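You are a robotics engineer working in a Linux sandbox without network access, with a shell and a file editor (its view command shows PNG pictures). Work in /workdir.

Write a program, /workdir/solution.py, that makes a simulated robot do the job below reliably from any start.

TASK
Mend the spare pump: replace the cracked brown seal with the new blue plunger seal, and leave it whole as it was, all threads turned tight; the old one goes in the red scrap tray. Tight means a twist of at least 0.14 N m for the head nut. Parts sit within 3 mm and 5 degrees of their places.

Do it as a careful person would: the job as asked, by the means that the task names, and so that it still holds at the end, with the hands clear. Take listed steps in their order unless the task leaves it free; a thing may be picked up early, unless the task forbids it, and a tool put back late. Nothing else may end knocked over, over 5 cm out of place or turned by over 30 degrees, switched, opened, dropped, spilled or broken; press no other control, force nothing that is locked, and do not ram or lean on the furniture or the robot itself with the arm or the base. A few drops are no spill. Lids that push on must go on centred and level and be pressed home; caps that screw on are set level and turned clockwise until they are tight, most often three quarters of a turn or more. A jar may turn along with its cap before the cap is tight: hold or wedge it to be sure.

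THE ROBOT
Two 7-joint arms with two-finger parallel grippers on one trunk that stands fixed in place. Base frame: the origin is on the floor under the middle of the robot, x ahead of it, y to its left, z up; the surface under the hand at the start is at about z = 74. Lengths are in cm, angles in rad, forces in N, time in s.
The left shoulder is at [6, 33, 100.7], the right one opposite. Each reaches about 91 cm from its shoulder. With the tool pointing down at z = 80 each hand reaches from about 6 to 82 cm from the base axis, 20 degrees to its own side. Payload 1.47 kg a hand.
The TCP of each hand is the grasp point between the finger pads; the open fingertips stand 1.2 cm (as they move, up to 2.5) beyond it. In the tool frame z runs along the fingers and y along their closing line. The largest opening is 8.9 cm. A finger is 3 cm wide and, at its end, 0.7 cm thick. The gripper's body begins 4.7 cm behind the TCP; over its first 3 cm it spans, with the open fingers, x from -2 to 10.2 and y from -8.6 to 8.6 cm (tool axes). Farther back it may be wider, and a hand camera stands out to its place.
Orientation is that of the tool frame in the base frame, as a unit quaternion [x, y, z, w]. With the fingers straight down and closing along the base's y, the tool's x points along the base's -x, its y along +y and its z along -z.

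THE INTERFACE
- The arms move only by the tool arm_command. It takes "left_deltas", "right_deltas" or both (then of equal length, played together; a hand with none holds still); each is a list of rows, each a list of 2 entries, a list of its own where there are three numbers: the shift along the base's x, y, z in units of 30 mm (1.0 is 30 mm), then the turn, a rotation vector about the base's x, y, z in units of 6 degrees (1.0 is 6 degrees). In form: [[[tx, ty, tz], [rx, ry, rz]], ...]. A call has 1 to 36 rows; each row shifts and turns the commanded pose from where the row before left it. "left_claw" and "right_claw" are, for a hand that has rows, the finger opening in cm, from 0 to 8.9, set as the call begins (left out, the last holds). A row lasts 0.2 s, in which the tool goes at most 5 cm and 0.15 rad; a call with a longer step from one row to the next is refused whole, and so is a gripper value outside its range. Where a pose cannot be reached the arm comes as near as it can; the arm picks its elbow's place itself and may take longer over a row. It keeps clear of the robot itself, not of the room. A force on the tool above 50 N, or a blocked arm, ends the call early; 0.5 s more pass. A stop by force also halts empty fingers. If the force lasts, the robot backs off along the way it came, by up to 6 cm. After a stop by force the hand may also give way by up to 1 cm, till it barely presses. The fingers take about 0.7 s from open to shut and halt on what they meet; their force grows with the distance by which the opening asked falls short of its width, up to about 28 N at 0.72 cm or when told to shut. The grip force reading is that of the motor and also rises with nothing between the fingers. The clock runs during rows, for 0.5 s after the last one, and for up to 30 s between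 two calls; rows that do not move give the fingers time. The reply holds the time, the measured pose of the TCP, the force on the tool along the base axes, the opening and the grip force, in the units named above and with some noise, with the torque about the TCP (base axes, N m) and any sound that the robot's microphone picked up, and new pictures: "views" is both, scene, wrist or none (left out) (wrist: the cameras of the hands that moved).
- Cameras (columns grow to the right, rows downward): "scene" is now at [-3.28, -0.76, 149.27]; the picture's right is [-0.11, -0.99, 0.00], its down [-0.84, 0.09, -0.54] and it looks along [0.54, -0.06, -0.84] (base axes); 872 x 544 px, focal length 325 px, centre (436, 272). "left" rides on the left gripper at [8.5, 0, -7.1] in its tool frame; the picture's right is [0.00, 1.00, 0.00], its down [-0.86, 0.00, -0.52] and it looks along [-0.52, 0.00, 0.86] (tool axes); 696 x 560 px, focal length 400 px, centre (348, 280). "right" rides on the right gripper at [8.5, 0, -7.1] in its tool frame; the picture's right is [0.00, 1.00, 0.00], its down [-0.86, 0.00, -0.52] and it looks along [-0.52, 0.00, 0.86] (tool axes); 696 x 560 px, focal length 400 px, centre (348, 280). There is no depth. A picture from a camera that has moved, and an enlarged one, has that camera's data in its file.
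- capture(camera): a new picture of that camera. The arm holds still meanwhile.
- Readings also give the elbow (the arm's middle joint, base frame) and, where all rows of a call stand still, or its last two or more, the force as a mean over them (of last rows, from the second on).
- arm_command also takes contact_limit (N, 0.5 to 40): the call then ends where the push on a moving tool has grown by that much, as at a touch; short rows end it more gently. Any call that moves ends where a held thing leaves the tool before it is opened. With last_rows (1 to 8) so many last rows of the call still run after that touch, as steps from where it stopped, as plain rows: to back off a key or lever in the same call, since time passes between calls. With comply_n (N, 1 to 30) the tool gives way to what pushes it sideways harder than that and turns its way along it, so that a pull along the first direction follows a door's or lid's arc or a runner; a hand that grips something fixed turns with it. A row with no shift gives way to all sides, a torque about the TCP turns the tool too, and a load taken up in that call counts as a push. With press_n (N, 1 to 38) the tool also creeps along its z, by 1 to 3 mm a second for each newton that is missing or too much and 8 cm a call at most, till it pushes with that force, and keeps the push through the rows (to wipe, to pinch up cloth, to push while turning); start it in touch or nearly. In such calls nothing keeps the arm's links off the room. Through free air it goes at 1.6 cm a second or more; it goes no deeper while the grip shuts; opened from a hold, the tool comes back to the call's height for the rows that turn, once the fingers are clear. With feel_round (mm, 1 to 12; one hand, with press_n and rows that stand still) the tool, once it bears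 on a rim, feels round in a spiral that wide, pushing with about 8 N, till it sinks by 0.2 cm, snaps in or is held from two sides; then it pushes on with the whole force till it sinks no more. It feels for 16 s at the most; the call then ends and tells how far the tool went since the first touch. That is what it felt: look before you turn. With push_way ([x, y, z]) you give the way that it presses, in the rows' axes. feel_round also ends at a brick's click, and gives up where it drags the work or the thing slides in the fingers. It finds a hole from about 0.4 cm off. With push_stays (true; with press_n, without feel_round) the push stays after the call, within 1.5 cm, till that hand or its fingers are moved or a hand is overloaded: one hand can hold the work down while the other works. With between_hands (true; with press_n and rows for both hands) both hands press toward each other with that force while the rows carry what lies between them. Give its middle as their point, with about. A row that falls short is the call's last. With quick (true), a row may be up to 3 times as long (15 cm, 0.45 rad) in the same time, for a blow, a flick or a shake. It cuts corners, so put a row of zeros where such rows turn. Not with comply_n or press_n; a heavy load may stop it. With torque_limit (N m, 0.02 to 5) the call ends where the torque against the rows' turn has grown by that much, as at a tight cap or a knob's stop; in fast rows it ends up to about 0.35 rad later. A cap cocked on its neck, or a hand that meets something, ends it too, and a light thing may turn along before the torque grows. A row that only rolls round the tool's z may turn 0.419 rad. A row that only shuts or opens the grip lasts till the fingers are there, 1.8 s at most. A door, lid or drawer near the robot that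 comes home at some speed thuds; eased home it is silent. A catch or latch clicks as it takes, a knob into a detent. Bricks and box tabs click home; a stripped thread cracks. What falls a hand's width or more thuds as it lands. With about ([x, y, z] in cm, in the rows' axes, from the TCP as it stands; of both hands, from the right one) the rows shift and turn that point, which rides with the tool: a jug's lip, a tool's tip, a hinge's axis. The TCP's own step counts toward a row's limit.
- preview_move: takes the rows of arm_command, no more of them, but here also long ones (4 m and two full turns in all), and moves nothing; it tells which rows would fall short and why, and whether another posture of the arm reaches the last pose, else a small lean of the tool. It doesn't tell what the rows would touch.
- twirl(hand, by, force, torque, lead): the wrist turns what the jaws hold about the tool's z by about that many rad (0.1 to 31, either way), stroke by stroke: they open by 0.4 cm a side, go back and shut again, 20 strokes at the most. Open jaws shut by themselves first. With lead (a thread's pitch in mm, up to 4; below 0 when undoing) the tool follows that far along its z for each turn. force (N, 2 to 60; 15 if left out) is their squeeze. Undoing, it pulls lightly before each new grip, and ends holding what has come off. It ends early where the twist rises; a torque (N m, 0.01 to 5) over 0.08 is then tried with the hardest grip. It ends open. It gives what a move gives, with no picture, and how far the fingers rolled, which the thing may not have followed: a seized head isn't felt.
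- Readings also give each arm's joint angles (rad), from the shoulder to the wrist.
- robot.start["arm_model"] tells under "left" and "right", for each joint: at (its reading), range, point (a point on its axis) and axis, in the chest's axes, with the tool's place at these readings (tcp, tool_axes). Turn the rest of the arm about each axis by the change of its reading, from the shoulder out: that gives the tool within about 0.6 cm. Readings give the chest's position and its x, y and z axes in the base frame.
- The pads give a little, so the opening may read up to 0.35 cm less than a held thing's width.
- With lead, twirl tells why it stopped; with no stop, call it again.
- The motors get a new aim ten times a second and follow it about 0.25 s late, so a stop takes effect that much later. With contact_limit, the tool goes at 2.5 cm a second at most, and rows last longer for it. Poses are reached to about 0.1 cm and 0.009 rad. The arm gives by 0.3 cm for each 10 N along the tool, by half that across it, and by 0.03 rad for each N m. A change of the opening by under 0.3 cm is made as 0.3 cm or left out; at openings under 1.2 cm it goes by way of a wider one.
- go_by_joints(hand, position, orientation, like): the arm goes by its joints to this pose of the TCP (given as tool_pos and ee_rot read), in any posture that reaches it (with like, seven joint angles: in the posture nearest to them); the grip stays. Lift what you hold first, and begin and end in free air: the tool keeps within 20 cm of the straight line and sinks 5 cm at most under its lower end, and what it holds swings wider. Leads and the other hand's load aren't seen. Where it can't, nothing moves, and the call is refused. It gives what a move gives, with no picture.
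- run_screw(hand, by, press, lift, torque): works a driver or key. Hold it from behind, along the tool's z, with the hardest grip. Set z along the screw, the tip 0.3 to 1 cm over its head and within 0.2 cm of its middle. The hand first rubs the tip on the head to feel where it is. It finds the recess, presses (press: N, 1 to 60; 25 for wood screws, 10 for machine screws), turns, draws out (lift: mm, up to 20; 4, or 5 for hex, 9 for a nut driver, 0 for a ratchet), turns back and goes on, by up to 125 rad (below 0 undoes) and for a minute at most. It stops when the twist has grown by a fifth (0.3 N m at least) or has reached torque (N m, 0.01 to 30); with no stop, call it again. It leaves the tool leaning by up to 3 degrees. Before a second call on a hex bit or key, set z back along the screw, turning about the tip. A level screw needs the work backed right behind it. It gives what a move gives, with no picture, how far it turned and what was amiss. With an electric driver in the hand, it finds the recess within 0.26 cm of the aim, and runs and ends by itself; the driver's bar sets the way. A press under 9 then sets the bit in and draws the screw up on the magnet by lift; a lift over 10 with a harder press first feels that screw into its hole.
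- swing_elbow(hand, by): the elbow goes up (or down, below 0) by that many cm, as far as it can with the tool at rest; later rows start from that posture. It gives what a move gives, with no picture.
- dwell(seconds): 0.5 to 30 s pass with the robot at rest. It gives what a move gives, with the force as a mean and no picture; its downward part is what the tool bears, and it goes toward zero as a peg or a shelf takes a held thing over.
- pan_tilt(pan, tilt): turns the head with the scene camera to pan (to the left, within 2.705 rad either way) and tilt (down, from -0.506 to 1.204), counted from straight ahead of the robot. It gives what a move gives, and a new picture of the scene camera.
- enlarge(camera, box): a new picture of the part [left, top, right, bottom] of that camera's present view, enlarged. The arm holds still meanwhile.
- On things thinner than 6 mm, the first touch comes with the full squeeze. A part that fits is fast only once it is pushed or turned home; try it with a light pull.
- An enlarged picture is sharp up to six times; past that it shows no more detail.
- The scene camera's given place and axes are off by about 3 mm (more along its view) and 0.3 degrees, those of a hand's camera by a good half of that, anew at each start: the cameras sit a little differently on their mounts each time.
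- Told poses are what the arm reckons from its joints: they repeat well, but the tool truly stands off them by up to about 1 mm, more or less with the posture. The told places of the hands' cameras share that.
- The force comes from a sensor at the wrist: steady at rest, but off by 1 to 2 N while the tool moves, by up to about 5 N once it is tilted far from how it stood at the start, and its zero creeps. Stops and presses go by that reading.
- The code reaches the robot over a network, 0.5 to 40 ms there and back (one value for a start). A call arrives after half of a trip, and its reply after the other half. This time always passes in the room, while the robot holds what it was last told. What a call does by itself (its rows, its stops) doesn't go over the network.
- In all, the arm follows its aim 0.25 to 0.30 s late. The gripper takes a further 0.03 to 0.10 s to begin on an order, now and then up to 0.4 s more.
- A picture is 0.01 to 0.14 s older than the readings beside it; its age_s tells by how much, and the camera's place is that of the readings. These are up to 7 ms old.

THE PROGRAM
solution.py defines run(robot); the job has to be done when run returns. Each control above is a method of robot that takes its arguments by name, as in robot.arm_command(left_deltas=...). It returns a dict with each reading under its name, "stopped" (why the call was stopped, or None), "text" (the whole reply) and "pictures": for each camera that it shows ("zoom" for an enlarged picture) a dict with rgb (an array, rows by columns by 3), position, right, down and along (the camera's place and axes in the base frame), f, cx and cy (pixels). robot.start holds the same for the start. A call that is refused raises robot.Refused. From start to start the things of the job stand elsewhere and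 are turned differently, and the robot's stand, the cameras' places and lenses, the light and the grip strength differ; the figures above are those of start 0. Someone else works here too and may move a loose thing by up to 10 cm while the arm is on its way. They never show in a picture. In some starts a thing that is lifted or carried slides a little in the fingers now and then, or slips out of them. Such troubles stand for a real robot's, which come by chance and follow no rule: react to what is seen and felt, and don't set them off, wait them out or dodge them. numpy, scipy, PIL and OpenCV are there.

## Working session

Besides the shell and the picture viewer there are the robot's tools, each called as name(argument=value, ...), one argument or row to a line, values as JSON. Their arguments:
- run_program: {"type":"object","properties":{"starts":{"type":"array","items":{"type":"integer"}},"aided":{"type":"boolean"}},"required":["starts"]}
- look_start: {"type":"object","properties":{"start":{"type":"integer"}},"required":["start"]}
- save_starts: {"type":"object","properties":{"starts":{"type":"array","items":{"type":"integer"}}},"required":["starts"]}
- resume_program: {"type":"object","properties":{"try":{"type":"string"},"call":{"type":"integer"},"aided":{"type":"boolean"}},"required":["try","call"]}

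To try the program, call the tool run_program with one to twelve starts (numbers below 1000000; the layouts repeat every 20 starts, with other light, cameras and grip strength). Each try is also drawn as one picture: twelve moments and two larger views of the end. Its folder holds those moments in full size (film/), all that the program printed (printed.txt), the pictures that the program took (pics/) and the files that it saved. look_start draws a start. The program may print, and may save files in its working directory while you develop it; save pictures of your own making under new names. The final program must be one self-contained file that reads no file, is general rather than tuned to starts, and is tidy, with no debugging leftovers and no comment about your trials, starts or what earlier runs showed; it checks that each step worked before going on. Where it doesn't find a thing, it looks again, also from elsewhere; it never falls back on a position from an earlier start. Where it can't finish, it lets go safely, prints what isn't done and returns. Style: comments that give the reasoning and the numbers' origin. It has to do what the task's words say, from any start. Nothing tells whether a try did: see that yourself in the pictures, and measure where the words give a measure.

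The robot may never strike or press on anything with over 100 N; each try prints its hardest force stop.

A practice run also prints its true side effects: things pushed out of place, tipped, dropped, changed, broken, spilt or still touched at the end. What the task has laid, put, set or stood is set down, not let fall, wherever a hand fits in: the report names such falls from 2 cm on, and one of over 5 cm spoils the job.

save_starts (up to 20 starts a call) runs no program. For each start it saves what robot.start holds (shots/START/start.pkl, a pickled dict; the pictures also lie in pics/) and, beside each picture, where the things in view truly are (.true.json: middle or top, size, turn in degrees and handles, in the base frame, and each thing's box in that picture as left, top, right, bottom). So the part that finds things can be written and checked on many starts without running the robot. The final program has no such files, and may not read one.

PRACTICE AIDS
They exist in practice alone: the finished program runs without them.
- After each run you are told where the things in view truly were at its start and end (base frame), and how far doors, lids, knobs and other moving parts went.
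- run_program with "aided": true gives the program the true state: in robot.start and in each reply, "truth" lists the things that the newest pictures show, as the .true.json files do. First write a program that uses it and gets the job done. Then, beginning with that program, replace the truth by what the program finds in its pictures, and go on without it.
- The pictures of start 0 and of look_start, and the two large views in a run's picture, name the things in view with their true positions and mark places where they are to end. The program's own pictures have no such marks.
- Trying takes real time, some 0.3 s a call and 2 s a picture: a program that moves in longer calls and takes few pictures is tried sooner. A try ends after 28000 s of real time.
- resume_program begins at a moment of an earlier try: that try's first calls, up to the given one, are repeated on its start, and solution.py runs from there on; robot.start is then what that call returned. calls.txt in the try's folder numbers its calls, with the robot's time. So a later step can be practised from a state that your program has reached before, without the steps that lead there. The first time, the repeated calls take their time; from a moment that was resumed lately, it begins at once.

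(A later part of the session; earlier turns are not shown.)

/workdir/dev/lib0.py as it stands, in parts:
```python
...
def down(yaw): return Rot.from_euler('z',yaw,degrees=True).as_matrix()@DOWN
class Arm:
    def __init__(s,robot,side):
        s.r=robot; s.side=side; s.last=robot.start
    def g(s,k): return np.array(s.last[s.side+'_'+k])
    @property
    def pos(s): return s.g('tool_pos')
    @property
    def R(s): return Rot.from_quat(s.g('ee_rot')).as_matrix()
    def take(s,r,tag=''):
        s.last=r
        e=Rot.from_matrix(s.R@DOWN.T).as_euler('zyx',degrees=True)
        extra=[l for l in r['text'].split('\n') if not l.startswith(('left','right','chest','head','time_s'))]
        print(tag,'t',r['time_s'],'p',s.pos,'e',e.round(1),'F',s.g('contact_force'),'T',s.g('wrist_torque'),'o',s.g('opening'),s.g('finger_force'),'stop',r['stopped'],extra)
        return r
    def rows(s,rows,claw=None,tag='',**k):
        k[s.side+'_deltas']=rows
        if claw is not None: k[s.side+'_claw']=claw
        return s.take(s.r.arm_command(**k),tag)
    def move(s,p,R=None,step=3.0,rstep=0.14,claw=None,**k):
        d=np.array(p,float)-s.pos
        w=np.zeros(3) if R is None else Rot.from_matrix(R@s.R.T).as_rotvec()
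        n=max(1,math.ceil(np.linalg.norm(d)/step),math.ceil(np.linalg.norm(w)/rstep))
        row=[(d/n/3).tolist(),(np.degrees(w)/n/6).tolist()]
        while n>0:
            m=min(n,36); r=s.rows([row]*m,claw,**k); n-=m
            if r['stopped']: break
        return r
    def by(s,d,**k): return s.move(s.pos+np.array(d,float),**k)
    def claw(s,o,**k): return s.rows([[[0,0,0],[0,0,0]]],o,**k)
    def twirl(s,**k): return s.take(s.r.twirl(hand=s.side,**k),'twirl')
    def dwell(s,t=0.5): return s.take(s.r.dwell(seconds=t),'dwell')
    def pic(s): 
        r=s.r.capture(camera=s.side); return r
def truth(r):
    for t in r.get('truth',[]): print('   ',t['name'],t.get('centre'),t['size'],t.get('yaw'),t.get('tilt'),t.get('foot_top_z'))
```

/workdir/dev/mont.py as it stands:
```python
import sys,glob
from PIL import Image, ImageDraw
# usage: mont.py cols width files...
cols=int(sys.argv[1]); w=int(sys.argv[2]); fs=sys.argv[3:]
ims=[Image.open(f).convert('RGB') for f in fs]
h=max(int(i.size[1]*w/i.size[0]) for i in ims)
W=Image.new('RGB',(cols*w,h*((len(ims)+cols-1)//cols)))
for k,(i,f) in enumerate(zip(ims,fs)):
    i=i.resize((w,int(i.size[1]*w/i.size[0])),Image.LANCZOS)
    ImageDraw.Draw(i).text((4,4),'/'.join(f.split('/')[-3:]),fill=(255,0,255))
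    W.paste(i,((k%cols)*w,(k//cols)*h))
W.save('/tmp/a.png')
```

```bash
cd /workdir; cat runs/004_start0/calls.txt | tail -9; cat > dev/e3.py <<'E'
def nut(r):
    for t in r['truth']:
        if t['name']=='head nut' and t['centre'][1]>15: print(t)
def run(robot):
    L=Arm(robot,'left')
    robot.enlarge(camera='left',box=[248,260,448,420])
    L.move([56.5,20.6,94],down(0))
    L.pic()
    robot.enlarge(camera='left',box=[248,260,448,420])
    L.move([56.5,20.6,91.8],down(0),step=0.5)
    L.move([56.5,20.6,91.8],down(0),step=0.5)
    robot.enlarge(camera='left',box=[248,260,448,420])
    L.by([0,0,-2],step=0.05,contact_limit=3)
    nut(L.pic())
    for i in range(6):
        r=L.twirl(by=31,lead=1.25,force=20,torque=0.2)
        print(r['left_joint angles'])
        nut(L.pic())
        if r['stopped']: break
    L.by([0,0,3],step=0.3,contact_limit=5)
    truth(L.pic())
E
cat dev/lib0.py dev/e3.py > solution.py
```

```text
54 71.2 s twirl
55 132.7 s twirl
56 132.7 s capture
57 183.3 s twirl
58 183.3 s capture
59 239.1 s twirl
60 239.1 s capture
61 241.7 s arm_command
62 241.7 s capture
```

resume_program(
  try="004_start0",
  call=62,
  aided=true,
)

```text
start 0: the program ran to its end; ended at 280 s after 14 calls; force stops 0; side effects: none; picture: runs/005_start0/film.png
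truly, at the start (base frame, cm): blue plunger seal middle [39.6, 17.8, 74.5], turned -154.0 degrees; seal case middle [56.5, 15.0, 83.4], turned -90.0 degrees; brass pump head middle [56.5, 15.0, 86.2], turned -90.0 degrees; head nut middle [56.5, 20.6, 87.8], turned -90.0 degrees; head nut middle [56.5, 9.4, 87.8], turned -90.0 degrees; red scrap tray top [39.8, -14.2, 74.4], turned -171.0 degrees; tee socket wrench middle [57.0, -18.0, 79.5], turned -90.0 degrees; red scrap tray middle [39.8, -14.2, 75.3], turned -171.0 degrees
truly, at the end (base frame, cm): blue plunger seal middle [39.6, 17.8, 74.5], turned -154.0 degrees; seal case middle [56.5, 15.0, 83.4], turned -90.0 degrees; brass pump head middle [56.5, 15.0, 86.2], turned -90.0 degrees; head nut middle [56.5, 20.6, 88.5], turned 131.0 degrees; head nut middle [56.5, 9.4, 87.8], turned -90.0 degrees; red scrap tray top [39.8, -14.2, 74.4], turned -171.0 degrees; pump leaflet middle [76.8, 16.9, 87.3], turned -90.0 degrees; tee socket wrench middle [57.0, -18.0, 79.5], turned -90.0 degrees; red scrap tray middle [39.8, -14.2, 75.3], turned -171.0 degrees
 t 245.0 p [56.47 20.78 94.11] e [-21.   -0.1  -0.5] F [ 0.  -0.3 -0.2] T [ 0.04 -0.01  0.  ] o 1.27 28.1 stop None []
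 t 245.8 p [56.49 20.88 93.97] e [-20.5  -0.   -0.5] F [-0.1 -0.3  0. ] T [ 0.04 -0.01  0.02] o 1.27 28.1 stop None []
 t 246.6 p [56.38 21.01 93.98] e [-20.   -0.1  -0.9] F [ 0.  -0.3 -0.1] T [0.04 0.01 0.01] o 1.27 28.2 stop None []
 t 254.4 p [56.44 21.04 92.1 ] e [-20.1  -0.1  -0.9] F [ 0.2 -0.3 -0.2] T [0.04 0.05 0.01] o 1.27 28.2 stop None []
 t 255.8 p [56.42 21.04 91.89] e [-20.1  -0.1  -0.9] F [ 0.  -0.3 -0.1] T [0.04 0.01 0.02] o 1.27 28.0 stop None []
{'name': 'head nut', 'centre': [56.4, 21.0, 89.8], 'size': [1.3, 1.5, 1.6], 'yaw': 70.0, 'tilt': 1, 'foot_top_z': [89.0, 90.6]}
twirl t 277.3 p [56.47 21.   91.93] e [-150.     0.2   -0.9] F [ 0.  -0.3  0. ] T [0.05 0.01 0.  ] o 0.0 22.9 stop the grip shut on nothing ['fingers rolled: 5.411', 'strokes: 2', 'stopped: the grip shut on nothing']
[2.44, -0.372, -2.108, 1.915, -0.349, 1.054, 1.002]
{'name': 'head nut', 'centre': [56.5, 20.6, 88.5], 'size': [1.3, 1.5, 1.6], 'yaw': 131.0, 'tilt': 0, 'foot_top_z': [87.7, 89.3]}
 t 279.9 p [56.53 21.04 94.97] e [-150.    -0.    -0.9] F [ 0.  -0.3  0. ] T [0.05 0.01 0.  ] o 0.0 22.9 stop None []
    blue plunger seal [39.6, 17.8, 74.5] [2.2, 2.1, 1.1] -154.0 0 [74.0, 75.1]
    seal case [56.5, 15.0, 83.4] [13.6, 4.2, 3.2] -90.0 0 [81.8, 85.0]
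    brass pump head [56.5, 15.0, 86.2] [13.2, 3.2, 2.5] -90.0 0 [85.0, 87.5]
    head nut [56.5, 20.6, 88.5] [1.3, 1.5, 1.6] 131.0 0 [87.7, 89.3]
    head nut [56.5, 9.4, 87.8] [1.3, 1.5, 1.6] -90.0 0 [87.0, 88.6]
    red scrap tray None [11.0, 9.0] -171.0 None None
    pump leaflet [76.8, 16.9, 87.3] [42.0, 19.3, 26.5] -90.0 0 [74.0, 100.5]
    tee socket wrench [57.0, -18.0, 79.5] [8.0, 2.2, 10.3] -90.0 0 [74.4, 84.7]
    red scrap tray [39.8, -14.2, 75.3] [12.0, 10.0, 2.6] -171.0 0 [74.0, 76.6]
```

```bash
cd /workdir; python3 - <<'E'
s=open('dev/lib0.py').read()
s=s.replace("    def by(s,","""    @property
    def yaw(s):
        x=s.R[:,0]; return math.degrees(math.atan2(-x[1],-x[0]))
    def go(s,p,yaw=None,step=3.0,claw=None,fine=False,**k):
        if yaw is not None:
            d=(yaw-s.yaw+180)%360-180
            sg=1 if s.side=='left' else -1
            q=s.g('joint angles')[6]
            d=min((d-360,d,d+360),key=lambda a:abs(a)*1e-3+max(0,abs(q+sg*math.radians(a))-2.7)*10)
            if abs(d)>20:
                n=math.ceil(abs(d)/22)
                s.rows([[[0,0,0],[0,0,d/n/6]]]*n,claw)
        r=s.move(p,None if yaw is None else down(yaw),step=step,claw=claw,**k)
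        if fine: r=s.move(p,None if yaw is None else down(yaw))
        return r
    def by(s,""")
s=s.replace("if not l.startswith(('left','right','chest','head','time_s'))","if not l.startswith(('left','right','chest','head','time_s','stopped'))").replace("'stop',r['stopped']","'stop',(r['stopped'] or '')[:90]")
open('dev/lib0.py','w').write(s)
E
cat > dev/e4.py <<'E'
def run(robot):
    L=Arm(robot,'left')
    L.go([47,32,94],90)
    L.go([47,32,77.5],90)
    L.by([0,0,-2],step=0.1,contact_limit=3)
    L.claw(3.0)
    L.go([47,32,95],90)
    L.go([56.5,9.4,95],120)
    L.go([56.5,9.4,89.8],120,step=1,fine=True)
    L.pic()
    L.claw(0)
    for i in range(3):
        r=L.twirl(by=-31,lead=-1.25,force=20)
        if r['stopped']: break
    L.by([0,0,4],step=0.5)
    L.go([47,38,94],90)
    L.go([47,38,77.5],90)
    L.by([0,0,-2],step=0.1,contact_limit=3)
    L.claw(3.0)
    L.go([47,38,95],90)
    L.go([56.5,15,95],90,claw=6)
    truth(L.pic())
    L.go([56.5,15,87.7],90,step=1,fine=True)
    L.dwell()
    L.claw(0)
    L.pic()
    for i in range(4):
        L.by([0,0,1],step=0.2,contact_limit=25)
        L.dwell()
    truth(L.pic())
    L.go([56.5,36,92],90)
    truth(robot.enlarge(camera='scene',box=[310,180,420,250]))
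E
cat dev/lib0.py dev/e4.py > solution.py
```

```text
(no output)
```

resume_program(
  try="004_start0",
  call=62,
  aided=true,
)

```text
start 0: the program ran to its end; ended at 482 s after 40 calls; force stops 0; side effects: pump head is still touched; picture: runs/006_start0/film.png
truly, at the start (base frame, cm): blue plunger seal middle [39.6, 17.8, 74.5], turned -154.0 degrees; seal case middle [56.5, 15.0, 83.4], turned -90.0 degrees; brass pump head middle [56.5, 15.0, 86.2], turned -90.0 degrees; head nut middle [56.5, 20.6, 87.8], turned -90.0 degrees; head nut middle [56.5, 9.4, 87.8], turned -90.0 degrees; red scrap tray top [39.8, -14.2, 74.4], turned -171.0 degrees; tee socket wrench middle [57.0, -18.0, 79.5], turned -90.0 degrees; red scrap tray middle [39.8, -14.2, 75.3], turned -171.0 degrees
truly, at the end (base frame, cm): blue plunger seal middle [39.6, 17.8, 74.5], turned -154.0 degrees; check valve middle [56.5, 17.1, 85.3], turned -90.0 degrees; check valve middle [56.5, 12.9, 85.3], turned -90.0 degrees; seal case middle [56.5, 15.0, 83.4], turned -90.0 degrees; brass pump head middle [56.5, 36.0, 90.6], turned -90.0 degrees; head nut middle [46.9, 32.1, 74.8], turned 180.0 degrees; head nut middle [47.1, 38.0, 74.8], turned -120.0 degrees; red scrap tray top [39.8, -14.2, 74.4], turned -171.0 degrees; pump leaflet middle [76.8, 16.9, 87.3], turned -90.0 degrees; tee socket wrench middle [57.0, -18.0, 79.5], turned -90.0 degrees; red scrap tray middle [39.8, -14.2, 75.3], turned -171.0 degrees
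1  0.02 -0.04] o 3.19 28.0 stop  []
 t 470.7 p [56.51 14.96 88.53] e [90.3  0.2 -0.1] F [ 0.  -1.2 -6.1] T [-0.01  0.07  0.02] o 3.19 28.2 stop  []
dwell t 471.8 p [56.52 14.96 88.52] e [90.3  0.2 -0.1] F [ 0.2 -0.7 -6.2] T [0.01 0.04 0.03] o 3.19 27.5 stop  []
 t 473.3 p [56.56 14.98 89.77] e [90.3  0.2 -0.1] F [ 0.3 -0.2 -6.2] T [0.03 0.05 0.  ] o 3.19 28.0 stop  []
dwell t 474.4 p [56.55 14.97 89.76] e [90.3  0.2 -0.1] F [ 0.3 -0.3 -6.1] T [0.04 0.06 0.01] o 3.19 27.3 stop  []
 t 475.9 p [56.59 15.   90.78] e [90.2  0.2 -0.1] F [-0.3 -0.1 -6.2] T [ 0.02  0.07 -0.04] o 3.19 27.1 stop  []
dwell t 476.9 p [56.59 15.   90.77] e [90.3  0.2 -0.1] F [ 0.  -0.2 -6.1] T [ 0.02  0.04 -0.01] o 3.19 28.2 stop  []
 t 478.5 p [56.56 14.94 91.82] e [90.3  0.2 -0.1] F [ 0.3 -0.2 -6.1] T [0.02 0.06 0.01] o 3.19 27.5 stop  []
dwell t 479.5 p [56.55 14.95 91.79] e [90.3  0.2 -0.1] F [ 0.4 -0.3 -6.1] T [0.03 0.07 0.02] o 3.19 27.7 stop  []
    blue plunger seal [39.6, 17.8, 74.5] [2.2, 2.1, 1.1] -154.0 0 [74.0, 75.1]
    seal case [56.5, 15.0, 83.4] [13.6, 4.2, 3.2] -90.0 0 [81.8, 85.0]
    brass pump head [56.5, 15.0, 90.3] [13.2, 3.2, 2.5] -90.0 0 [89.0, 91.5]
    head nut [46.9, 32.1, 74.8] [1.3, 1.5, 1.6] 180.0 0 [74.0, 75.6]
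    head nut [47.1, 38.0, 74.8] [1.3, 1.5, 1.6] -120.0 0 [74.0, 75.6]
    red scrap tray None [11.0, 9.0] -171.0 None None
    pump leaflet [76.8, 16.9, 87.3] [42.0, 19.3, 26.5] -90.0 0 [74.0, 100.5]
    tee socket wrench [57.0, -18.0, 79.5] [8.0, 2.2, 10.3] -90.0 0 [74.4, 84.7]
    red scrap tray [39.8, -14.2, 75.3] [12.0, 10.0, 2.6] -171.0 0 [74.0, 76.6]
 t 481.8 p [56.48 35.95 92.07] e [90.  -0.2  0.3] F [ 0.  -0.8 -5.9] T [0.05 0.02 0.02] o 3.19 27.7 stop  []
    blue plunger seal [39.6, 17.8, 74.5] [2.2, 2.1, 1.1] -154.0 0 [74.0, 75.1]
    check valve [56.5, 17.1, 85.3] [1.6, 1.6, 1.9] -90.0 0 [84.3, 86.2]
    check valve [56.5, 12.9, 85.3] [1.6, 1.6, 1.9] -90.0 0 [84.3, 86.2]
    seal case [56.5, 15.0, 83.4] [13.6, 4.2, 3.2] -90.0 0 [81.8, 85.0]
    brass pump head [56.5, 36.0, 90.6] [13.2, 3.2, 2.5] -90.0 0 [89.3, 91.9]
    head nut [46.9, 32.1, 74.8] [1.3, 1.5, 1.6] 180.0 0 [74.0, 75.6]
    head nut [47.1, 38.0, 74.8] [1.3, 1.5, 1.6] -120.0 0 [74.0, 75.6]
    red scrap tray None [11.0, 9.0] -171.0 None None
    pump leaflet [76.8, 16.9, 87.3] [42.0, 19.3, 26.5] -90.0 0 [74.0, 100.5]
    tee socket wrench [57.0, -18.0, 79.5] [8.0, 2.2, 10.3] -90.0 0 [74.4, 84.7]
    red scrap tray [39.8, -14.2, 75.3] [12.0, 10.0, 2.6] -171.0 0 [74.0, 76.6]
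```

```bash
cd /workdir; python3 dev/mont.py 3 600 $(ls runs/006_start0/pics/*.png | tail -5); cat runs/006_start0/printed.txt | head -32 | cut -c1-200
```

```text
 t 243.9 p [56.51 20.58 94.23] e [90.2 -0.5  0. ] F [ 0.3 -0.3 -0.1] T [0.05 0.03 0.01] o 1.27 28.0 stop  []
 t 246.3 p [47.09 31.97 93.9 ] e [89.8  0.1  0.1] F [-0.1 -0.3  0. ] T [ 0.03 -0.01  0.01] o 1.27 28.5 stop  []
 t 248.9 p [46.87 32.06 77.53] e [89.8 -0.   0.2] F [-0.1 -0.2 -0.1] T [0.04 0.   0.01] o 1.27 28.3 stop  []
 t 251.2 p [46.91 32.08 76.93] e [89.8 -0.   0.2] F [ 0.1 -0.3  0.3] T [0.04 0.   0.  ] o 1.27 28.2 stop stopped in row 9 (left hand): the force on the tool changed by as much as was asked; the c []
 t 252.1 p [46.9  32.08 76.93] e [89.8 -0.   0.2] F [-0.1 -0.2  0. ] T [ 0.03 -0.01  0.  ] o 3.04 0.1 stop  []
 t 254.3 p [46.98 31.99 95.04] e [90.3 -0.1 -0.1] F [-0.1 -0.2  0.1] T [0.04 0.   0.  ] o 3.04 0.0 stop  []
 t 255.3 p [46.97 32.   94.94] e [ 1.199e+02 -1.000e-01  2.000e-01] F [0.  0.3 0.2] T [-0.04 -0.01  0.  ] o 3.04 0.1 stop  []
 t 257.8 p [56.46  9.37 95.06] e [119.7   0.3  -0.2] F [ 0.  -0.7  0.3] T [0.11 0.03 0.01] o 3.04 0.1 stop  []
 t 259.6 p [56.53  9.48 89.78] e [120.3  -0.2  -0.3] F [ 0.1 -0.2  0. ] T [0.04 0.01 0.  ] o 3.04 0.1 stop  []
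 t 260.4 p [56.53  9.35 89.77] e [119.7  -0.3   0.3] F [-0.1 -0.3  0. ] T [ 0.05 -0.02  0.  ] o 3.04 0.0 stop  []
 t 261.6 p [56.54  9.34 89.79] e [1.197e+02 1.000e-01 2.000e-01] F [ 0.7 -1.3  0.1] T [-0.05 -0.1   0.  ] o 1.27 27.8 stop  []
twirl t 331.9 p [56.49  9.42 90.08] e [-59.5   0.2  -0.3] F [ 0.2 -0.2  0. ] T [0.02 0.03 0.  ] o 2.13 0.1 stop  ['fingers rolled: -15.725', 'strokes: 7']
twirl t 402.9 p [56.51  9.42 90.41] e [-60.   -0.4  -1. ] F [0.2 0.  0. ] T [0.   0.03 0.  ] o 2.13 0.0 stop  ['fingers rolled: -15.708', 'strokes: 6']
twirl t 445.7 p [56.47  9.42 91.05] e [-60.3  -0.6  -0.8] F [ 0.4 -0.2 -0.1] T [0.02 0.08 0.01] o 1.27 27.9 stop it has come off its thread and is still held ['fingers rolled: -9.425', 'strokes: 4']
 t 447.9 p [56.46  9.46 95.05] e [-60.1  -0.7  -0.8] F [ 0.3 -0.2 -0.3] T [0.03 0.04 0.  ] o 1.27 28.4 stop  []
 t 450.6 p [56.45  9.41 95.02] e [90.2  0.2  1.4] F [ 0.3 -0.1 -0.1] T [0.01 0.06 0.  ] o 1.27 28.3 stop  []
 t 453.4 p [46.96 38.02 94.05] e [90.   0.  -0.3] F [ 0.2 -0.6  0. ] T [0.08 0.05 0.02] o 1.27 27.5 stop  []
 t 455.2 p [47.1  38.02 77.41] e [90.1  0.1 -0.2] F [ 0.1 -0.3 -0.1] T [0.03 0.03 0.  ] o 1.27 28.0 stop  []
 t 457.8 p [47.07 38.04 76.77] e [90.1  0.1 -0.2] F [ 0.5 -0.2  0.3] T [0.04 0.07 0.02] o 1.27 27.5 stop stopped in row 10 (left hand): the force on the tool changed by as much as was asked; the  []
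 t 458.7 p [47.07 38.04 76.77] e [90.1  0.1 -0.2] F [ 0.3 -0.2  0.1] T [0.03 0.06 0.02] o 3.04 0.1 stop  []
 t 460.9 p [46.97 37.96 95.  ] e [90.  -0.3  0.2] F [ 0.1 -0.3  0. ] T [0.04 0.02 0.01] o 3.04 0.0 stop  []
 t 463.4 p [56.55 14.96 95.  ] e [89.8  0.2  0. ] F [ 0.1 -0.2  0.2] T [0.02 0.03 0.01] o 6.04 0.0 stop  []
    blue plunger seal [39.6, 17.8, 74.5] [2.2, 2.1, 1.1] -154.0 0 [74.0, 75.1]
    seal case [56.5, 15.0, 83.4] [13.6, 4.2, 3.2] -90.0 0 [81.8, 85.0]
    brass pump head [56.5, 15.0, 86.2] [13.2, 3.2, 2.5] -90.0 0 [85.0, 87.5]
    head nut [47.1, 38.0, 74.8] [1.3, 1.5, 1.6] -120.0 0 [74.0, 75.6]
    red scrap tray None [11.0, 9.0] -171.0 None None
    pump leaflet [76.8, 16.9, 87.3] [42.0, 19.3, 26.5] -90.0 0 [74.0, 100.5]
    tee socket wrench [57.0, -18.0, 79.5] [8.0, 2.2, 10.3] -90.0 0 [74.4, 84.7]
    red scrap tray [39.8, -14.2, 75.3] [12.0, 10.0, 2.6] -171.0 0 [74.0, 76.6]
 t 465.6 p [56.44 15.06 87.62] e [89.8  0.2  0. ] F [ 0.3 -0.2  0.1] T [0.04 0.05 0.  ] o 6.04 0.1 stop  []
 t 466.4 p [56.51 14.91 87.74] e [90.3  0.2 -0.1] F [ 0.2 -0.4  0.1] T [0.05 0.05 0.01] o 6.04 0.0 stop  []
```

View /tmp/a.png

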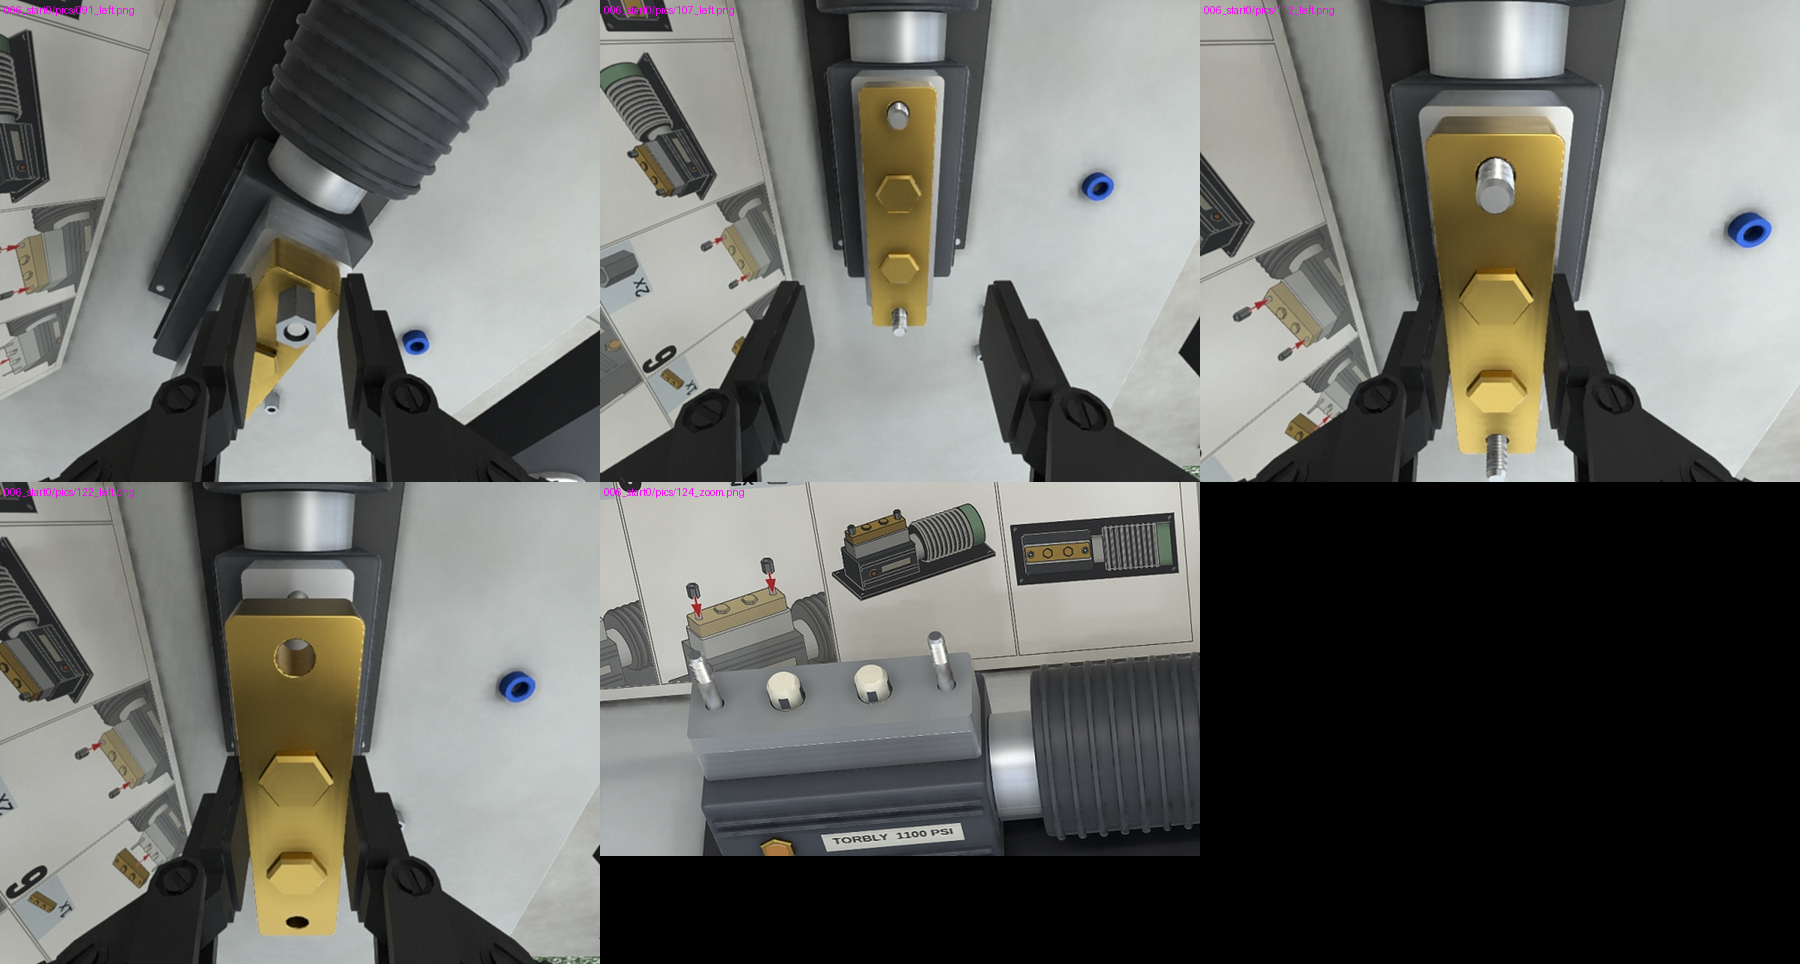

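```bash
cd /workdir; tail -1 runs/006_start0/calls.txt; cat > dev/e5.py <<'E'
def run(robot):
    L=Arm(robot,'left')
    L.go([58,38,77.5],90)
    L.by([0,0,-2],step=0.1,contact_limit=3)
    L.claw(6.0)
    L.go([58,38,95],90)
    L.go([56.5,15,95],90,claw=7)
    truth(L.pic())
    L.go([56.5,15,84.9],90,step=1,fine=True)
    L.dwell()
    L.claw(0)
    L.pic()
    for i in range(4):
        L.by([0,0,2],step=0.2,contact_limit=25)
        L.dwell()
    truth(L.pic())
    L.go([38,36,93],90)
    truth(robot.enlarge(camera='scene',box=[310,180,420,250]))
    L.go([38,36,77.8],90)
    L.by([0,0,-2],step=0.1,contact_limit=3)
    L.claw(7.0)
    L.go([38,36,86],90)
    L.pic()
    L.go([38,36,95],90)
    L.go([56.5,15,92],90,claw=4)
    truth(L.pic())
    robot.enlarge(camera='left',box=[248,150,448,350])
E
cat dev/lib0.py dev/e5.py > solution.py
```

```text
102 481.8 s enlarge
```

resume_program(
  try="006_start0",
  call=102,
  aided=true,
)

```text
start 0: the program ran to its end; ended at 525 s after 31 calls; force stops 0; side effects: none; picture: runs/007_start0/film.png
truly, at the start (base frame, cm): blue plunger seal middle [39.6, 17.8, 74.5], turned -154.0 degrees; seal case middle [56.5, 15.0, 83.4], turned -90.0 degrees; brass pump head middle [56.5, 15.0, 86.2], turned -90.0 degrees; head nut middle [56.5, 20.6, 87.8], turned -90.0 degrees; head nut middle [56.5, 9.4, 87.8], turned -90.0 degrees; red scrap tray top [39.8, -14.2, 74.4], turned -171.0 degrees; tee socket wrench middle [57.0, -18.0, 79.5], turned -90.0 degrees; red scrap tray middle [39.8, -14.2, 75.3], turned -171.0 degrees
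truly, at the end (base frame, cm): blue plunger seal middle [56.5, 17.1, 82.3], turned -90.0 degrees; blue plunger seal middle [39.6, 17.8, 74.5], turned -154.0 degrees; check valve middle [38.1, 38.1, 77.5], turned -90.0 degrees; check valve middle [38.1, 33.9, 77.5], turned -90.0 degrees; seal case middle [38.1, 36.0, 75.6], turned -90.0 degrees; brass pump head middle [57.9, 38.1, 75.2], turned -90.0 degrees; head nut middle [46.9, 32.1, 74.8], turned 180.0 degrees; head nut middle [47.1, 38.0, 74.8], turned -120.0 degrees; cracked brown seal middle [56.5, 12.9, 82.3], turned -90.0 degrees; red scrap tray top [39.8, -14.2, 74.4], turned -171.0 degrees; pump leaflet middle [76.8, 16.9, 87.3], turned -90.0 degrees; tee socket wrench middle [57.0, -18.0, 79.5], turned -90.0 degrees; red scrap tray middle [39.8, -14.2, 75.3], turned -171.0 degrees
nger seal [56.5, 17.1, 82.3] [2.2, 2.1, 1.1] -90.0 0 [81.8, 82.9]
    blue plunger seal [39.6, 17.8, 74.5] [2.2, 2.1, 1.1] -154.0 0 [74.0, 75.1]
    check valve [38.0, 38.1, 93.4] [1.6, 1.6, 1.9] -90.0 1 [92.4, 94.3]
    check valve [38.0, 33.9, 93.3] [1.6, 1.6, 1.9] -90.0 1 [92.4, 94.3]
    seal case [38.0, 36.0, 91.5] [13.6, 4.2, 3.2] -90.0 1 [89.8, 93.2]
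    brass pump head [57.9, 38.1, 75.2] [13.2, 3.2, 2.5] -90.0 0 [74.0, 76.5]
    head nut [47.1, 38.0, 74.8] [1.3, 1.5, 1.6] -120.0 0 [74.0, 75.6]
    cracked brown seal [56.5, 12.9, 82.3] [2.2, 2.1, 1.1] -90.0 0 [81.8, 82.9]
    red scrap tray None [11.0, 9.0] -171.0 None None
    tee socket wrench [57.0, -18.0, 79.5] [8.0, 2.2, 10.3] -90.0 0 [74.4, 84.7]
    red scrap tray [39.8, -14.2, 75.3] [12.0, 10.0, 2.6] -171.0 0 [74.0, 76.6]
    pump leaflet [76.8, 16.9, 87.3] [42.0, 19.3, 26.5] -90.0 0 [74.0, 100.5]
 t 516.4 p [38.09 35.98 77.83] e [90.   0.1 -0.1] F [ 0.2 -0.4 -4. ] T [0.05 0.05 0.01] o 4.2 28.0 stop  []
 t 518.8 p [38.08 36.03 77.15] e [90.   0.1 -0.1] F [-0.1 -0.3 -2.6] T [0.09 0.01 0.03] o 4.2 28.2 stop stopped in row 10 (left hand): the force on the tool changed by as much as was asked; the  []
 t 520.0 p [38.08 36.03 77.15] e [90.   0.1 -0.1] F [ 0.4 -0.5  0.3] T [0.07 0.07 0.01] o 6.95 0.0 stop  []
 t 521.2 p [37.94 35.99 86.04] e [90.  -0.1 -0.1] F [ 0.3 -0.3  0.3] T [0.05 0.05 0.  ] o 6.95 0.1 stop  []
 t 522.5 p [38.02 35.93 95.  ] e [90.   0.  -0.2] F [ 0.3 -0.3  0. ] T [0.04 0.06 0.01] o 6.95 0.0 stop  []
 t 525.3 p [56.54 15.08 91.94] e [90.   0.1 -0.1] F [ 0.2 -0.4  0.4] T [0.04 0.04 0.01] o 3.95 0.0 stop  []
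    blue plunger seal [56.5, 17.1, 82.3] [2.2, 2.1, 1.1] -90.0 0 [81.8, 82.9]
    blue plunger seal [39.6, 17.8, 74.5] [2.2, 2.1, 1.1] -154.0 0 [74.0, 75.1]
    check valve [38.1, 38.1, 77.5] [1.6, 1.6, 1.9] -90.0 0 [76.5, 78.4]
    check valve [38.1, 33.9, 77.5] [1.6, 1.6, 1.9] -90.0 0 [76.5, 78.4]
    seal case [38.1, 36.0, 75.6] [13.6, 4.2, 3.2] -90.0 0 [74.0, 77.2]
    brass pump head [57.9, 38.1, 75.2] [13.2, 3.2, 2.5] -90.0 0 [74.0, 76.5]
    head nut [47.1, 38.0, 74.8] [1.3, 1.5, 1.6] -120.0 0 [74.0, 75.6]
    cracked brown seal [56.5, 12.9, 82.3] [2.2, 2.1, 1.1] -90.0 0 [81.8, 82.9]
    red scrap tray None [11.0, 9.0] -171.0 None None
    pump leaflet [76.8, 16.9, 87.3] [42.0, 19.3, 26.5] -90.0 0 [74.0, 100.5]
    tee socket wrench [57.0, -18.0, 79.5] [8.0, 2.2, 10.3] -90.0 0 [74.4, 84.7]
    red scrap tray [39.8, -14.2, 75.3] [12.0, 10.0, 2.6] -171.0 0 [74.0, 76.6]
```

```bash
cd /workdir; python3 dev/mont.py 3 600 $(ls runs/007_start0/pics/*.png | tail -6); cat runs/007_start0/printed.txt | grep -E '^( t|dwell)' | head -22 | cut -c1-130
```

```text
 t 483.4 p [57.96 37.96 77.42] e [90.  -0.1 -0.2] F [ 0.4 -0.6 -6. ] T [0.04 0.09 0.02] o 3.19 27.8 stop  []
 t 485.9 p [57.92 38.04 76.74] e [90.2  0.1 -0.1] F [ 0.5 -0.5 -5.3] T [0.07 0.09 0.02] o 3.19 28.4 stop stopped in row 10 (left h
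 t 486.9 p [57.94 38.   76.74] e [90.2  0.1 -0.1] F [ 0.2 -0.3  0.3] T [0.04 0.04 0.01] o 5.97 0.1 stop  []
 t 488.8 p [57.99 38.   95.06] e [90.  -0.2 -0.1] F [ 0.4 -0.2  0.3] T [0.02 0.07 0.02] o 5.97 0.0 stop  []
 t 491.2 p [56.47 14.99 94.92] e [90.  -0.2 -0.1] F [ 0.1 -0.3  0.2] T [0.03 0.04 0.  ] o 6.95 0.0 stop  []
 t 494.0 p [56.48 14.96 84.88] e [89.8  0.2 -0.1] F [ 0.  -0.4  0.1] T [0.05 0.02 0.01] o 6.95 0.0 stop  []
 t 494.8 p [56.5  14.99 84.92] e [90.   0.2 -0.1] F [ 0.2 -0.3  0.2] T [0.06 0.05 0.02] o 6.95 0.2 stop  []
dwell t 495.8 p [56.5  14.99 84.92] e [90.   0.2 -0.1] F [ 0.3 -0.4  0.2] T [0.06 0.06 0.01] o 6.95 0.1 stop  []
 t 497.5 p [56.5  14.99 84.92] e [90.   0.2 -0.1] F [-0.1  0.2  0.5] T [-0.09 -0.02  0.  ] o 4.2 28.4 stop  []
 t 500.1 p [56.55 15.03 86.94] e [90.   0.2 -0.1] F [ 0.3 -0.3 -4.2] T [0.05 0.05 0.02] o 4.2 27.8 stop  []
dwell t 501.1 p [56.54 15.03 86.93] e [90.   0.2 -0.1] F [ 0.2 -0.3 -4.4] T [0.03 0.04 0.01] o 4.2 27.7 stop  []
 t 503.7 p [56.56 14.95 88.99] e [90.   0.2 -0.1] F [ 0.3 -0.3 -4. ] T [0.03 0.06 0.01] o 4.2 27.8 stop  []
dwell t 504.8 p [56.55 14.96 88.95] e [90.   0.2 -0.1] F [ 0.4 -0.2 -4.2] T [0.03 0.07 0.01] o 4.2 28.3 stop  []
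 t 507.3 p [56.54 15.05 90.95] e [90.   0.2 -0.1] F [ 0.2 -0.1 -4. ] T [0.03 0.04 0.01] o 4.2 27.7 stop  []
dwell t 508.3 p [56.53 15.05 90.93] e [90.   0.2 -0.1] F [ 0.2 -0.2 -4. ] T [0.04 0.04 0.01] o 4.2 28.5 stop  []
 t 510.9 p [56.51 15.01 92.92] e [89.8  0.2 -0.1] F [ 0.3 -0.2 -4. ] T [0.04 0.07 0.  ] o 4.2 28.3 stop  []
dwell t 511.9 p [56.52 15.02 92.91] e [90.   0.2 -0.1] F [ 0.3 -0.4 -4.2] T [ 0.06  0.07 -0.01] o 4.2 27.8 stop  []
 t 514.5 p [37.96 35.98 93.04] e [89.8 -0.2  0.4] F [ 0.3 -0.2 -3.6] T [0.03 0.07 0.02] o 4.2 27.7 stop  []
 t 516.4 p [38.09 35.98 77.83] e [90.   0.1 -0.1] F [ 0.2 -0.4 -4. ] T [0.05 0.05 0.01] o 4.2 28.0 stop  []
 t 518.8 p [38.08 36.03 77.15] e [90.   0.1 -0.1] F [-0.1 -0.3 -2.6] T [0.09 0.01 0.03] o 4.2 28.2 stop stopped in row 10 (left ha
 t 520.0 p [38.08 36.03 77.15] e [90.   0.1 -0.1] F [ 0.4 -0.5  0.3] T [0.07 0.07 0.01] o 6.95 0.0 stop  []
 t 521.2 p [37.94 35.99 86.04] e [90.  -0.1 -0.1] F [ 0.3 -0.3  0.3] T [0.05 0.05 0.  ] o 6.95 0.1 stop  []
```

View /tmp/a.png

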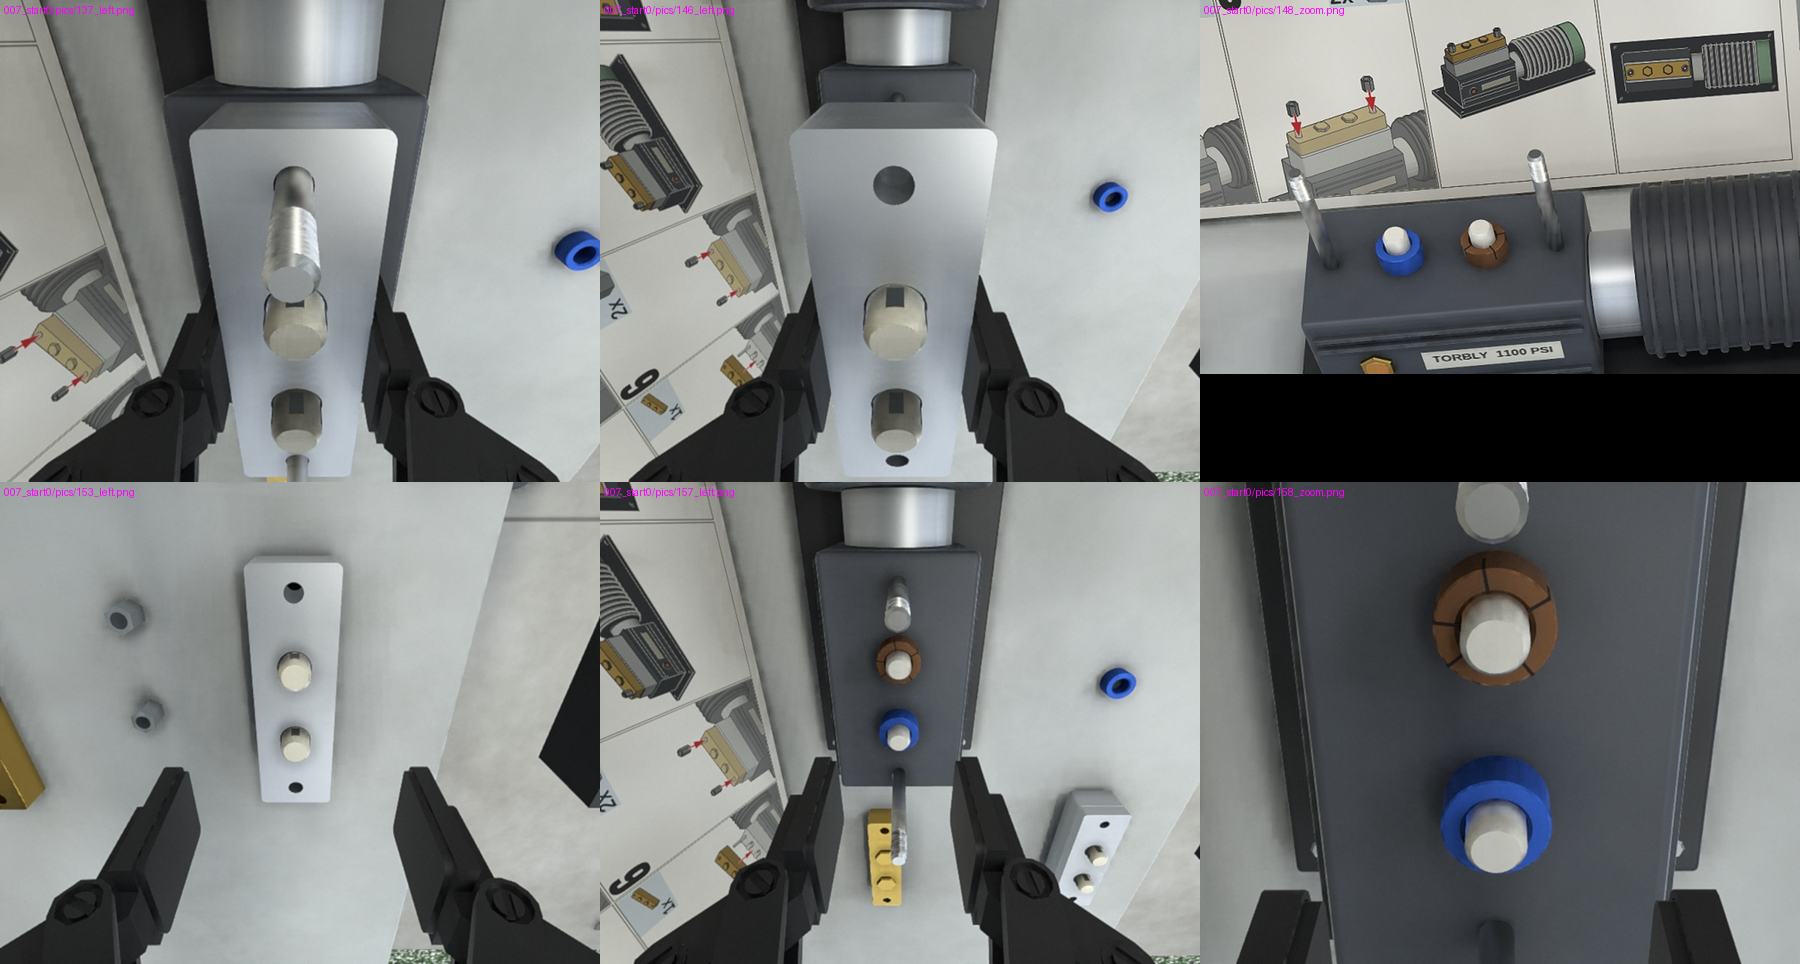

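```bash
cd /workdir; tail -1 runs/007_start0/calls.txt; cat > dev/e6.py <<'E'
def tr(r,*names):
    for t in r['truth']:
        if any(n in t['name'] for n in names): print('   ',t['name'],t.get('centre'),t['size'],t.get('yaw'),t.get('tilt'),t.get('foot_top_z'))
def run(robot):
    L=Arm(robot,'left')
    L.go([56.5,12.9,90],90)
    L.go([56.5,12.9,84.5],90,step=1,fine=True)
    L.claw(0)
    L.pic()
    for i in range(4):
        L.by([0,0,0.7],step=0.1,contact_limit=25)
    tr(L.pic(),'brown')
    L.go([56.5,12.9,93],90)
    L.go([39.8,-3,93],90)
    L.go([39.8,-3,77.8],90)
    L.by([0,0,-2],step=0.1,contact_limit=3)
    L.claw(4.0)
    L.go([39.8,-3,83],90)
    L.go([39.6,17.8,83],90)
    L.go([39.6,17.8,76.7],90,step=1,fine=True)
    L.claw(0)
    L.go([39.6,17.8,93],90)
    tr(L.pic(),'blue')
    L.go([56.5,12.9,93],90)
    L.go([56.5,12.9,87.3],90,step=1,fine=True)
    tr(robot.enlarge(camera='left',box=[248,260,448,420]),'blue')
    L.by([0,0,-3.2],step=0.1,contact_limit=4)
    tr(L.pic(),'blue')
    L.by([0,0,-1],step=0.05,contact_limit=15)
    L.dwell()
    tr(L.pic(),'blue')
    L.claw(4.0)
    L.go([56.5,12.9,92],90,step=1)
    tr(L.pic(),'blue')
E
cat dev/lib0.py dev/e6.py > solution.py
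```

```text
133 525.3 s enlarge
```

resume_program(
  try="007_start0",
  call=133,
  aided=true,
)

```text
start 0: the program ran to its end; ended at 573 s after 34 calls; force stops 0; side effects: none; picture: runs/008_start0/film.png
truly, at the start (base frame, cm): blue plunger seal middle [39.6, 17.8, 74.5], turned -154.0 degrees; seal case middle [56.5, 15.0, 83.4], turned -90.0 degrees; brass pump head middle [56.5, 15.0, 86.2], turned -90.0 degrees; head nut middle [56.5, 20.6, 87.8], turned -90.0 degrees; head nut middle [56.5, 9.4, 87.8], turned -90.0 degrees; red scrap tray top [39.8, -14.2, 74.4], turned -171.0 degrees; tee socket wrench middle [57.0, -18.0, 79.5], turned -90.0 degrees; red scrap tray middle [39.8, -14.2, 75.3], turned -171.0 degrees
truly, at the end (base frame, cm): blue plunger seal middle [56.5, 17.1, 82.3], turned -90.0 degrees; blue plunger seal middle [57.7, 13.0, 82.8], turned -83.0 degrees; check valve middle [38.1, 38.1, 77.5], turned -90.0 degrees; check valve middle [38.1, 33.9, 77.5], turned -90.0 degrees; seal case middle [38.1, 36.0, 75.6], turned -90.0 degrees; brass pump head middle [57.9, 38.1, 75.2], turned -90.0 degrees; head nut middle [46.9, 32.1, 74.8], turned 180.0 degrees; head nut middle [47.1, 38.0, 74.8], turned -120.0 degrees; cracked brown seal middle [39.8, -3.1, 74.5], turned -90.0 degrees; red scrap tray top [39.8, -14.2, 74.4], turned -171.0 degrees; pump leaflet middle [76.8, 16.9, 87.3], turned -90.0 degrees; tee socket wrench middle [57.0, -18.0, 79.5], turned -90.0 degrees; red scrap tray middle [39.8, -14.2, 75.3], turned -171.0 degrees
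 stop  []
 t 549.4 p [39.82 -2.93 83.02] e [90.  -0.1 -0.1] F [ 0.4 -0.5  0.2] T [0.07 0.06 0.02] o 4.01 0.0 stop  []
 t 551.3 p [39.56 17.78 83.01] e [89.8 -0.1 -0.2] F [-0.1 -0.1  0.1] T [0.01 0.   0.02] o 4.01 0.0 stop  []
 t 553.3 p [39.66 17.77 76.71] e [90.   0.2 -0. ] F [ 0.5 -0.3  0.3] T [0.05 0.07 0.02] o 4.01 0.0 stop  []
 t 554.1 p [39.65 17.77 76.7 ] e [90.   0.2 -0. ] F [ 0.3 -0.4  0.4] T [0.06 0.05 0.02] o 4.01 0.2 stop  []
 t 555.3 p [39.65 17.77 76.7 ] e [90.   0.2 -0. ] F [ 0.2 -0.4  0.2] T [0.06 0.03 0.03] o 1.31 27.7 stop  []
 t 557.0 p [39.54 17.86 92.99] e [90.  -0.2  0.2] F [0.4 0.4 0. ] T [-0.05  0.03  0.02] o 1.31 28.0 stop  []
    blue plunger seal [56.5, 17.1, 82.3] [2.2, 2.1, 1.1] -90.0 0 [81.8, 82.9]
    blue plunger seal [39.6, 17.9, 91.0] [2.2, 2.1, 1.1] -159.0 1 [90.4, 91.5]
 t 558.9 p [56.54 12.83 92.91] e [90.4  0.1 -0.1] F [ 0.2 -0.5  0.1] T [0.06 0.04 0.01] o 1.31 28.1 stop  []
 t 560.6 p [56.46 12.89 87.36] e [90.   0.1 -0.1] F [ 0.3 -0.3  0.2] T [0.05 0.05 0.03] o 1.31 27.8 stop  []
 t 561.4 p [56.47 12.91 87.4 ] e [90.   0.  -0.2] F [ 0.4 -0.2  0.2] T [0.04 0.07 0.02] o 1.31 27.7 stop  []
    blue plunger seal [56.5, 17.1, 82.3] [2.2, 2.1, 1.1] -90.0 0 [81.8, 82.9]
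    blue plunger seal [56.5, 12.9, 85.4] [2.2, 2.1, 1.1] -159.0 0 [84.8, 85.9]
 t 564.9 p [56.55 12.95 86.28] e [90.   0.1 -0.1] F [ 0.5 -0.2  0.6] T [0.01 0.04 0.02] o 1.31 28.4 stop stopped in row 15 (left hand): the force on the tool changed by as much as was asked; the  []
    blue plunger seal [56.5, 17.1, 82.3] [2.2, 2.1, 1.1] -90.0 0 [81.8, 82.9]
    blue plunger seal [56.6, 13.0, 84.2] [2.2, 2.1, 1.1] -159.0 0 [83.7, 84.8]
 t 568.9 p [56.56 12.93 86.27] e [90.   0.1 -0.1] F [-0.1  0.   1.1] T [0.01 0.04 0.02] o 1.31 28.1 stop stopped in row 17 (left hand): the force on the tool changed by as much as was asked; the  []
dwell t 569.9 p [56.57 12.92 86.27] e [90.   0.1 -0.1] F [ 0.1 -0.2  0.5] T [0.01 0.04 0.02] o 1.31 27.8 stop  []
    blue plunger seal [56.5, 17.1, 82.3] [2.2, 2.1, 1.1] -90.0 0 [81.8, 82.9]
    blue plunger seal [56.6, 13.0, 84.2] [2.2, 2.1, 1.1] -160.0 1 [83.7, 84.8]
 t 570.9 p [56.49 12.93 86.25] e [90.  -0.1  0.4] F [ 0.3 -0.2  0.2] T [0.03 0.04 0.02] o 3.91 0.1 stop  []
 t 572.7 p [56.5  12.89 92.  ] e [89.8 -0.4 -0.1] F [ 0.1 -0.5  0.2] T [0.07 0.04 0.02] o 3.91 0.0 stop  []
    blue plunger seal [56.5, 17.1, 82.3] [2.2, 2.1, 1.1] -90.0 0 [81.8, 82.9]
    blue plunger seal [57.7, 13.0, 82.8] [2.2, 2.1, 1.1] -83.0 90 [81.5, 84.2]
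```

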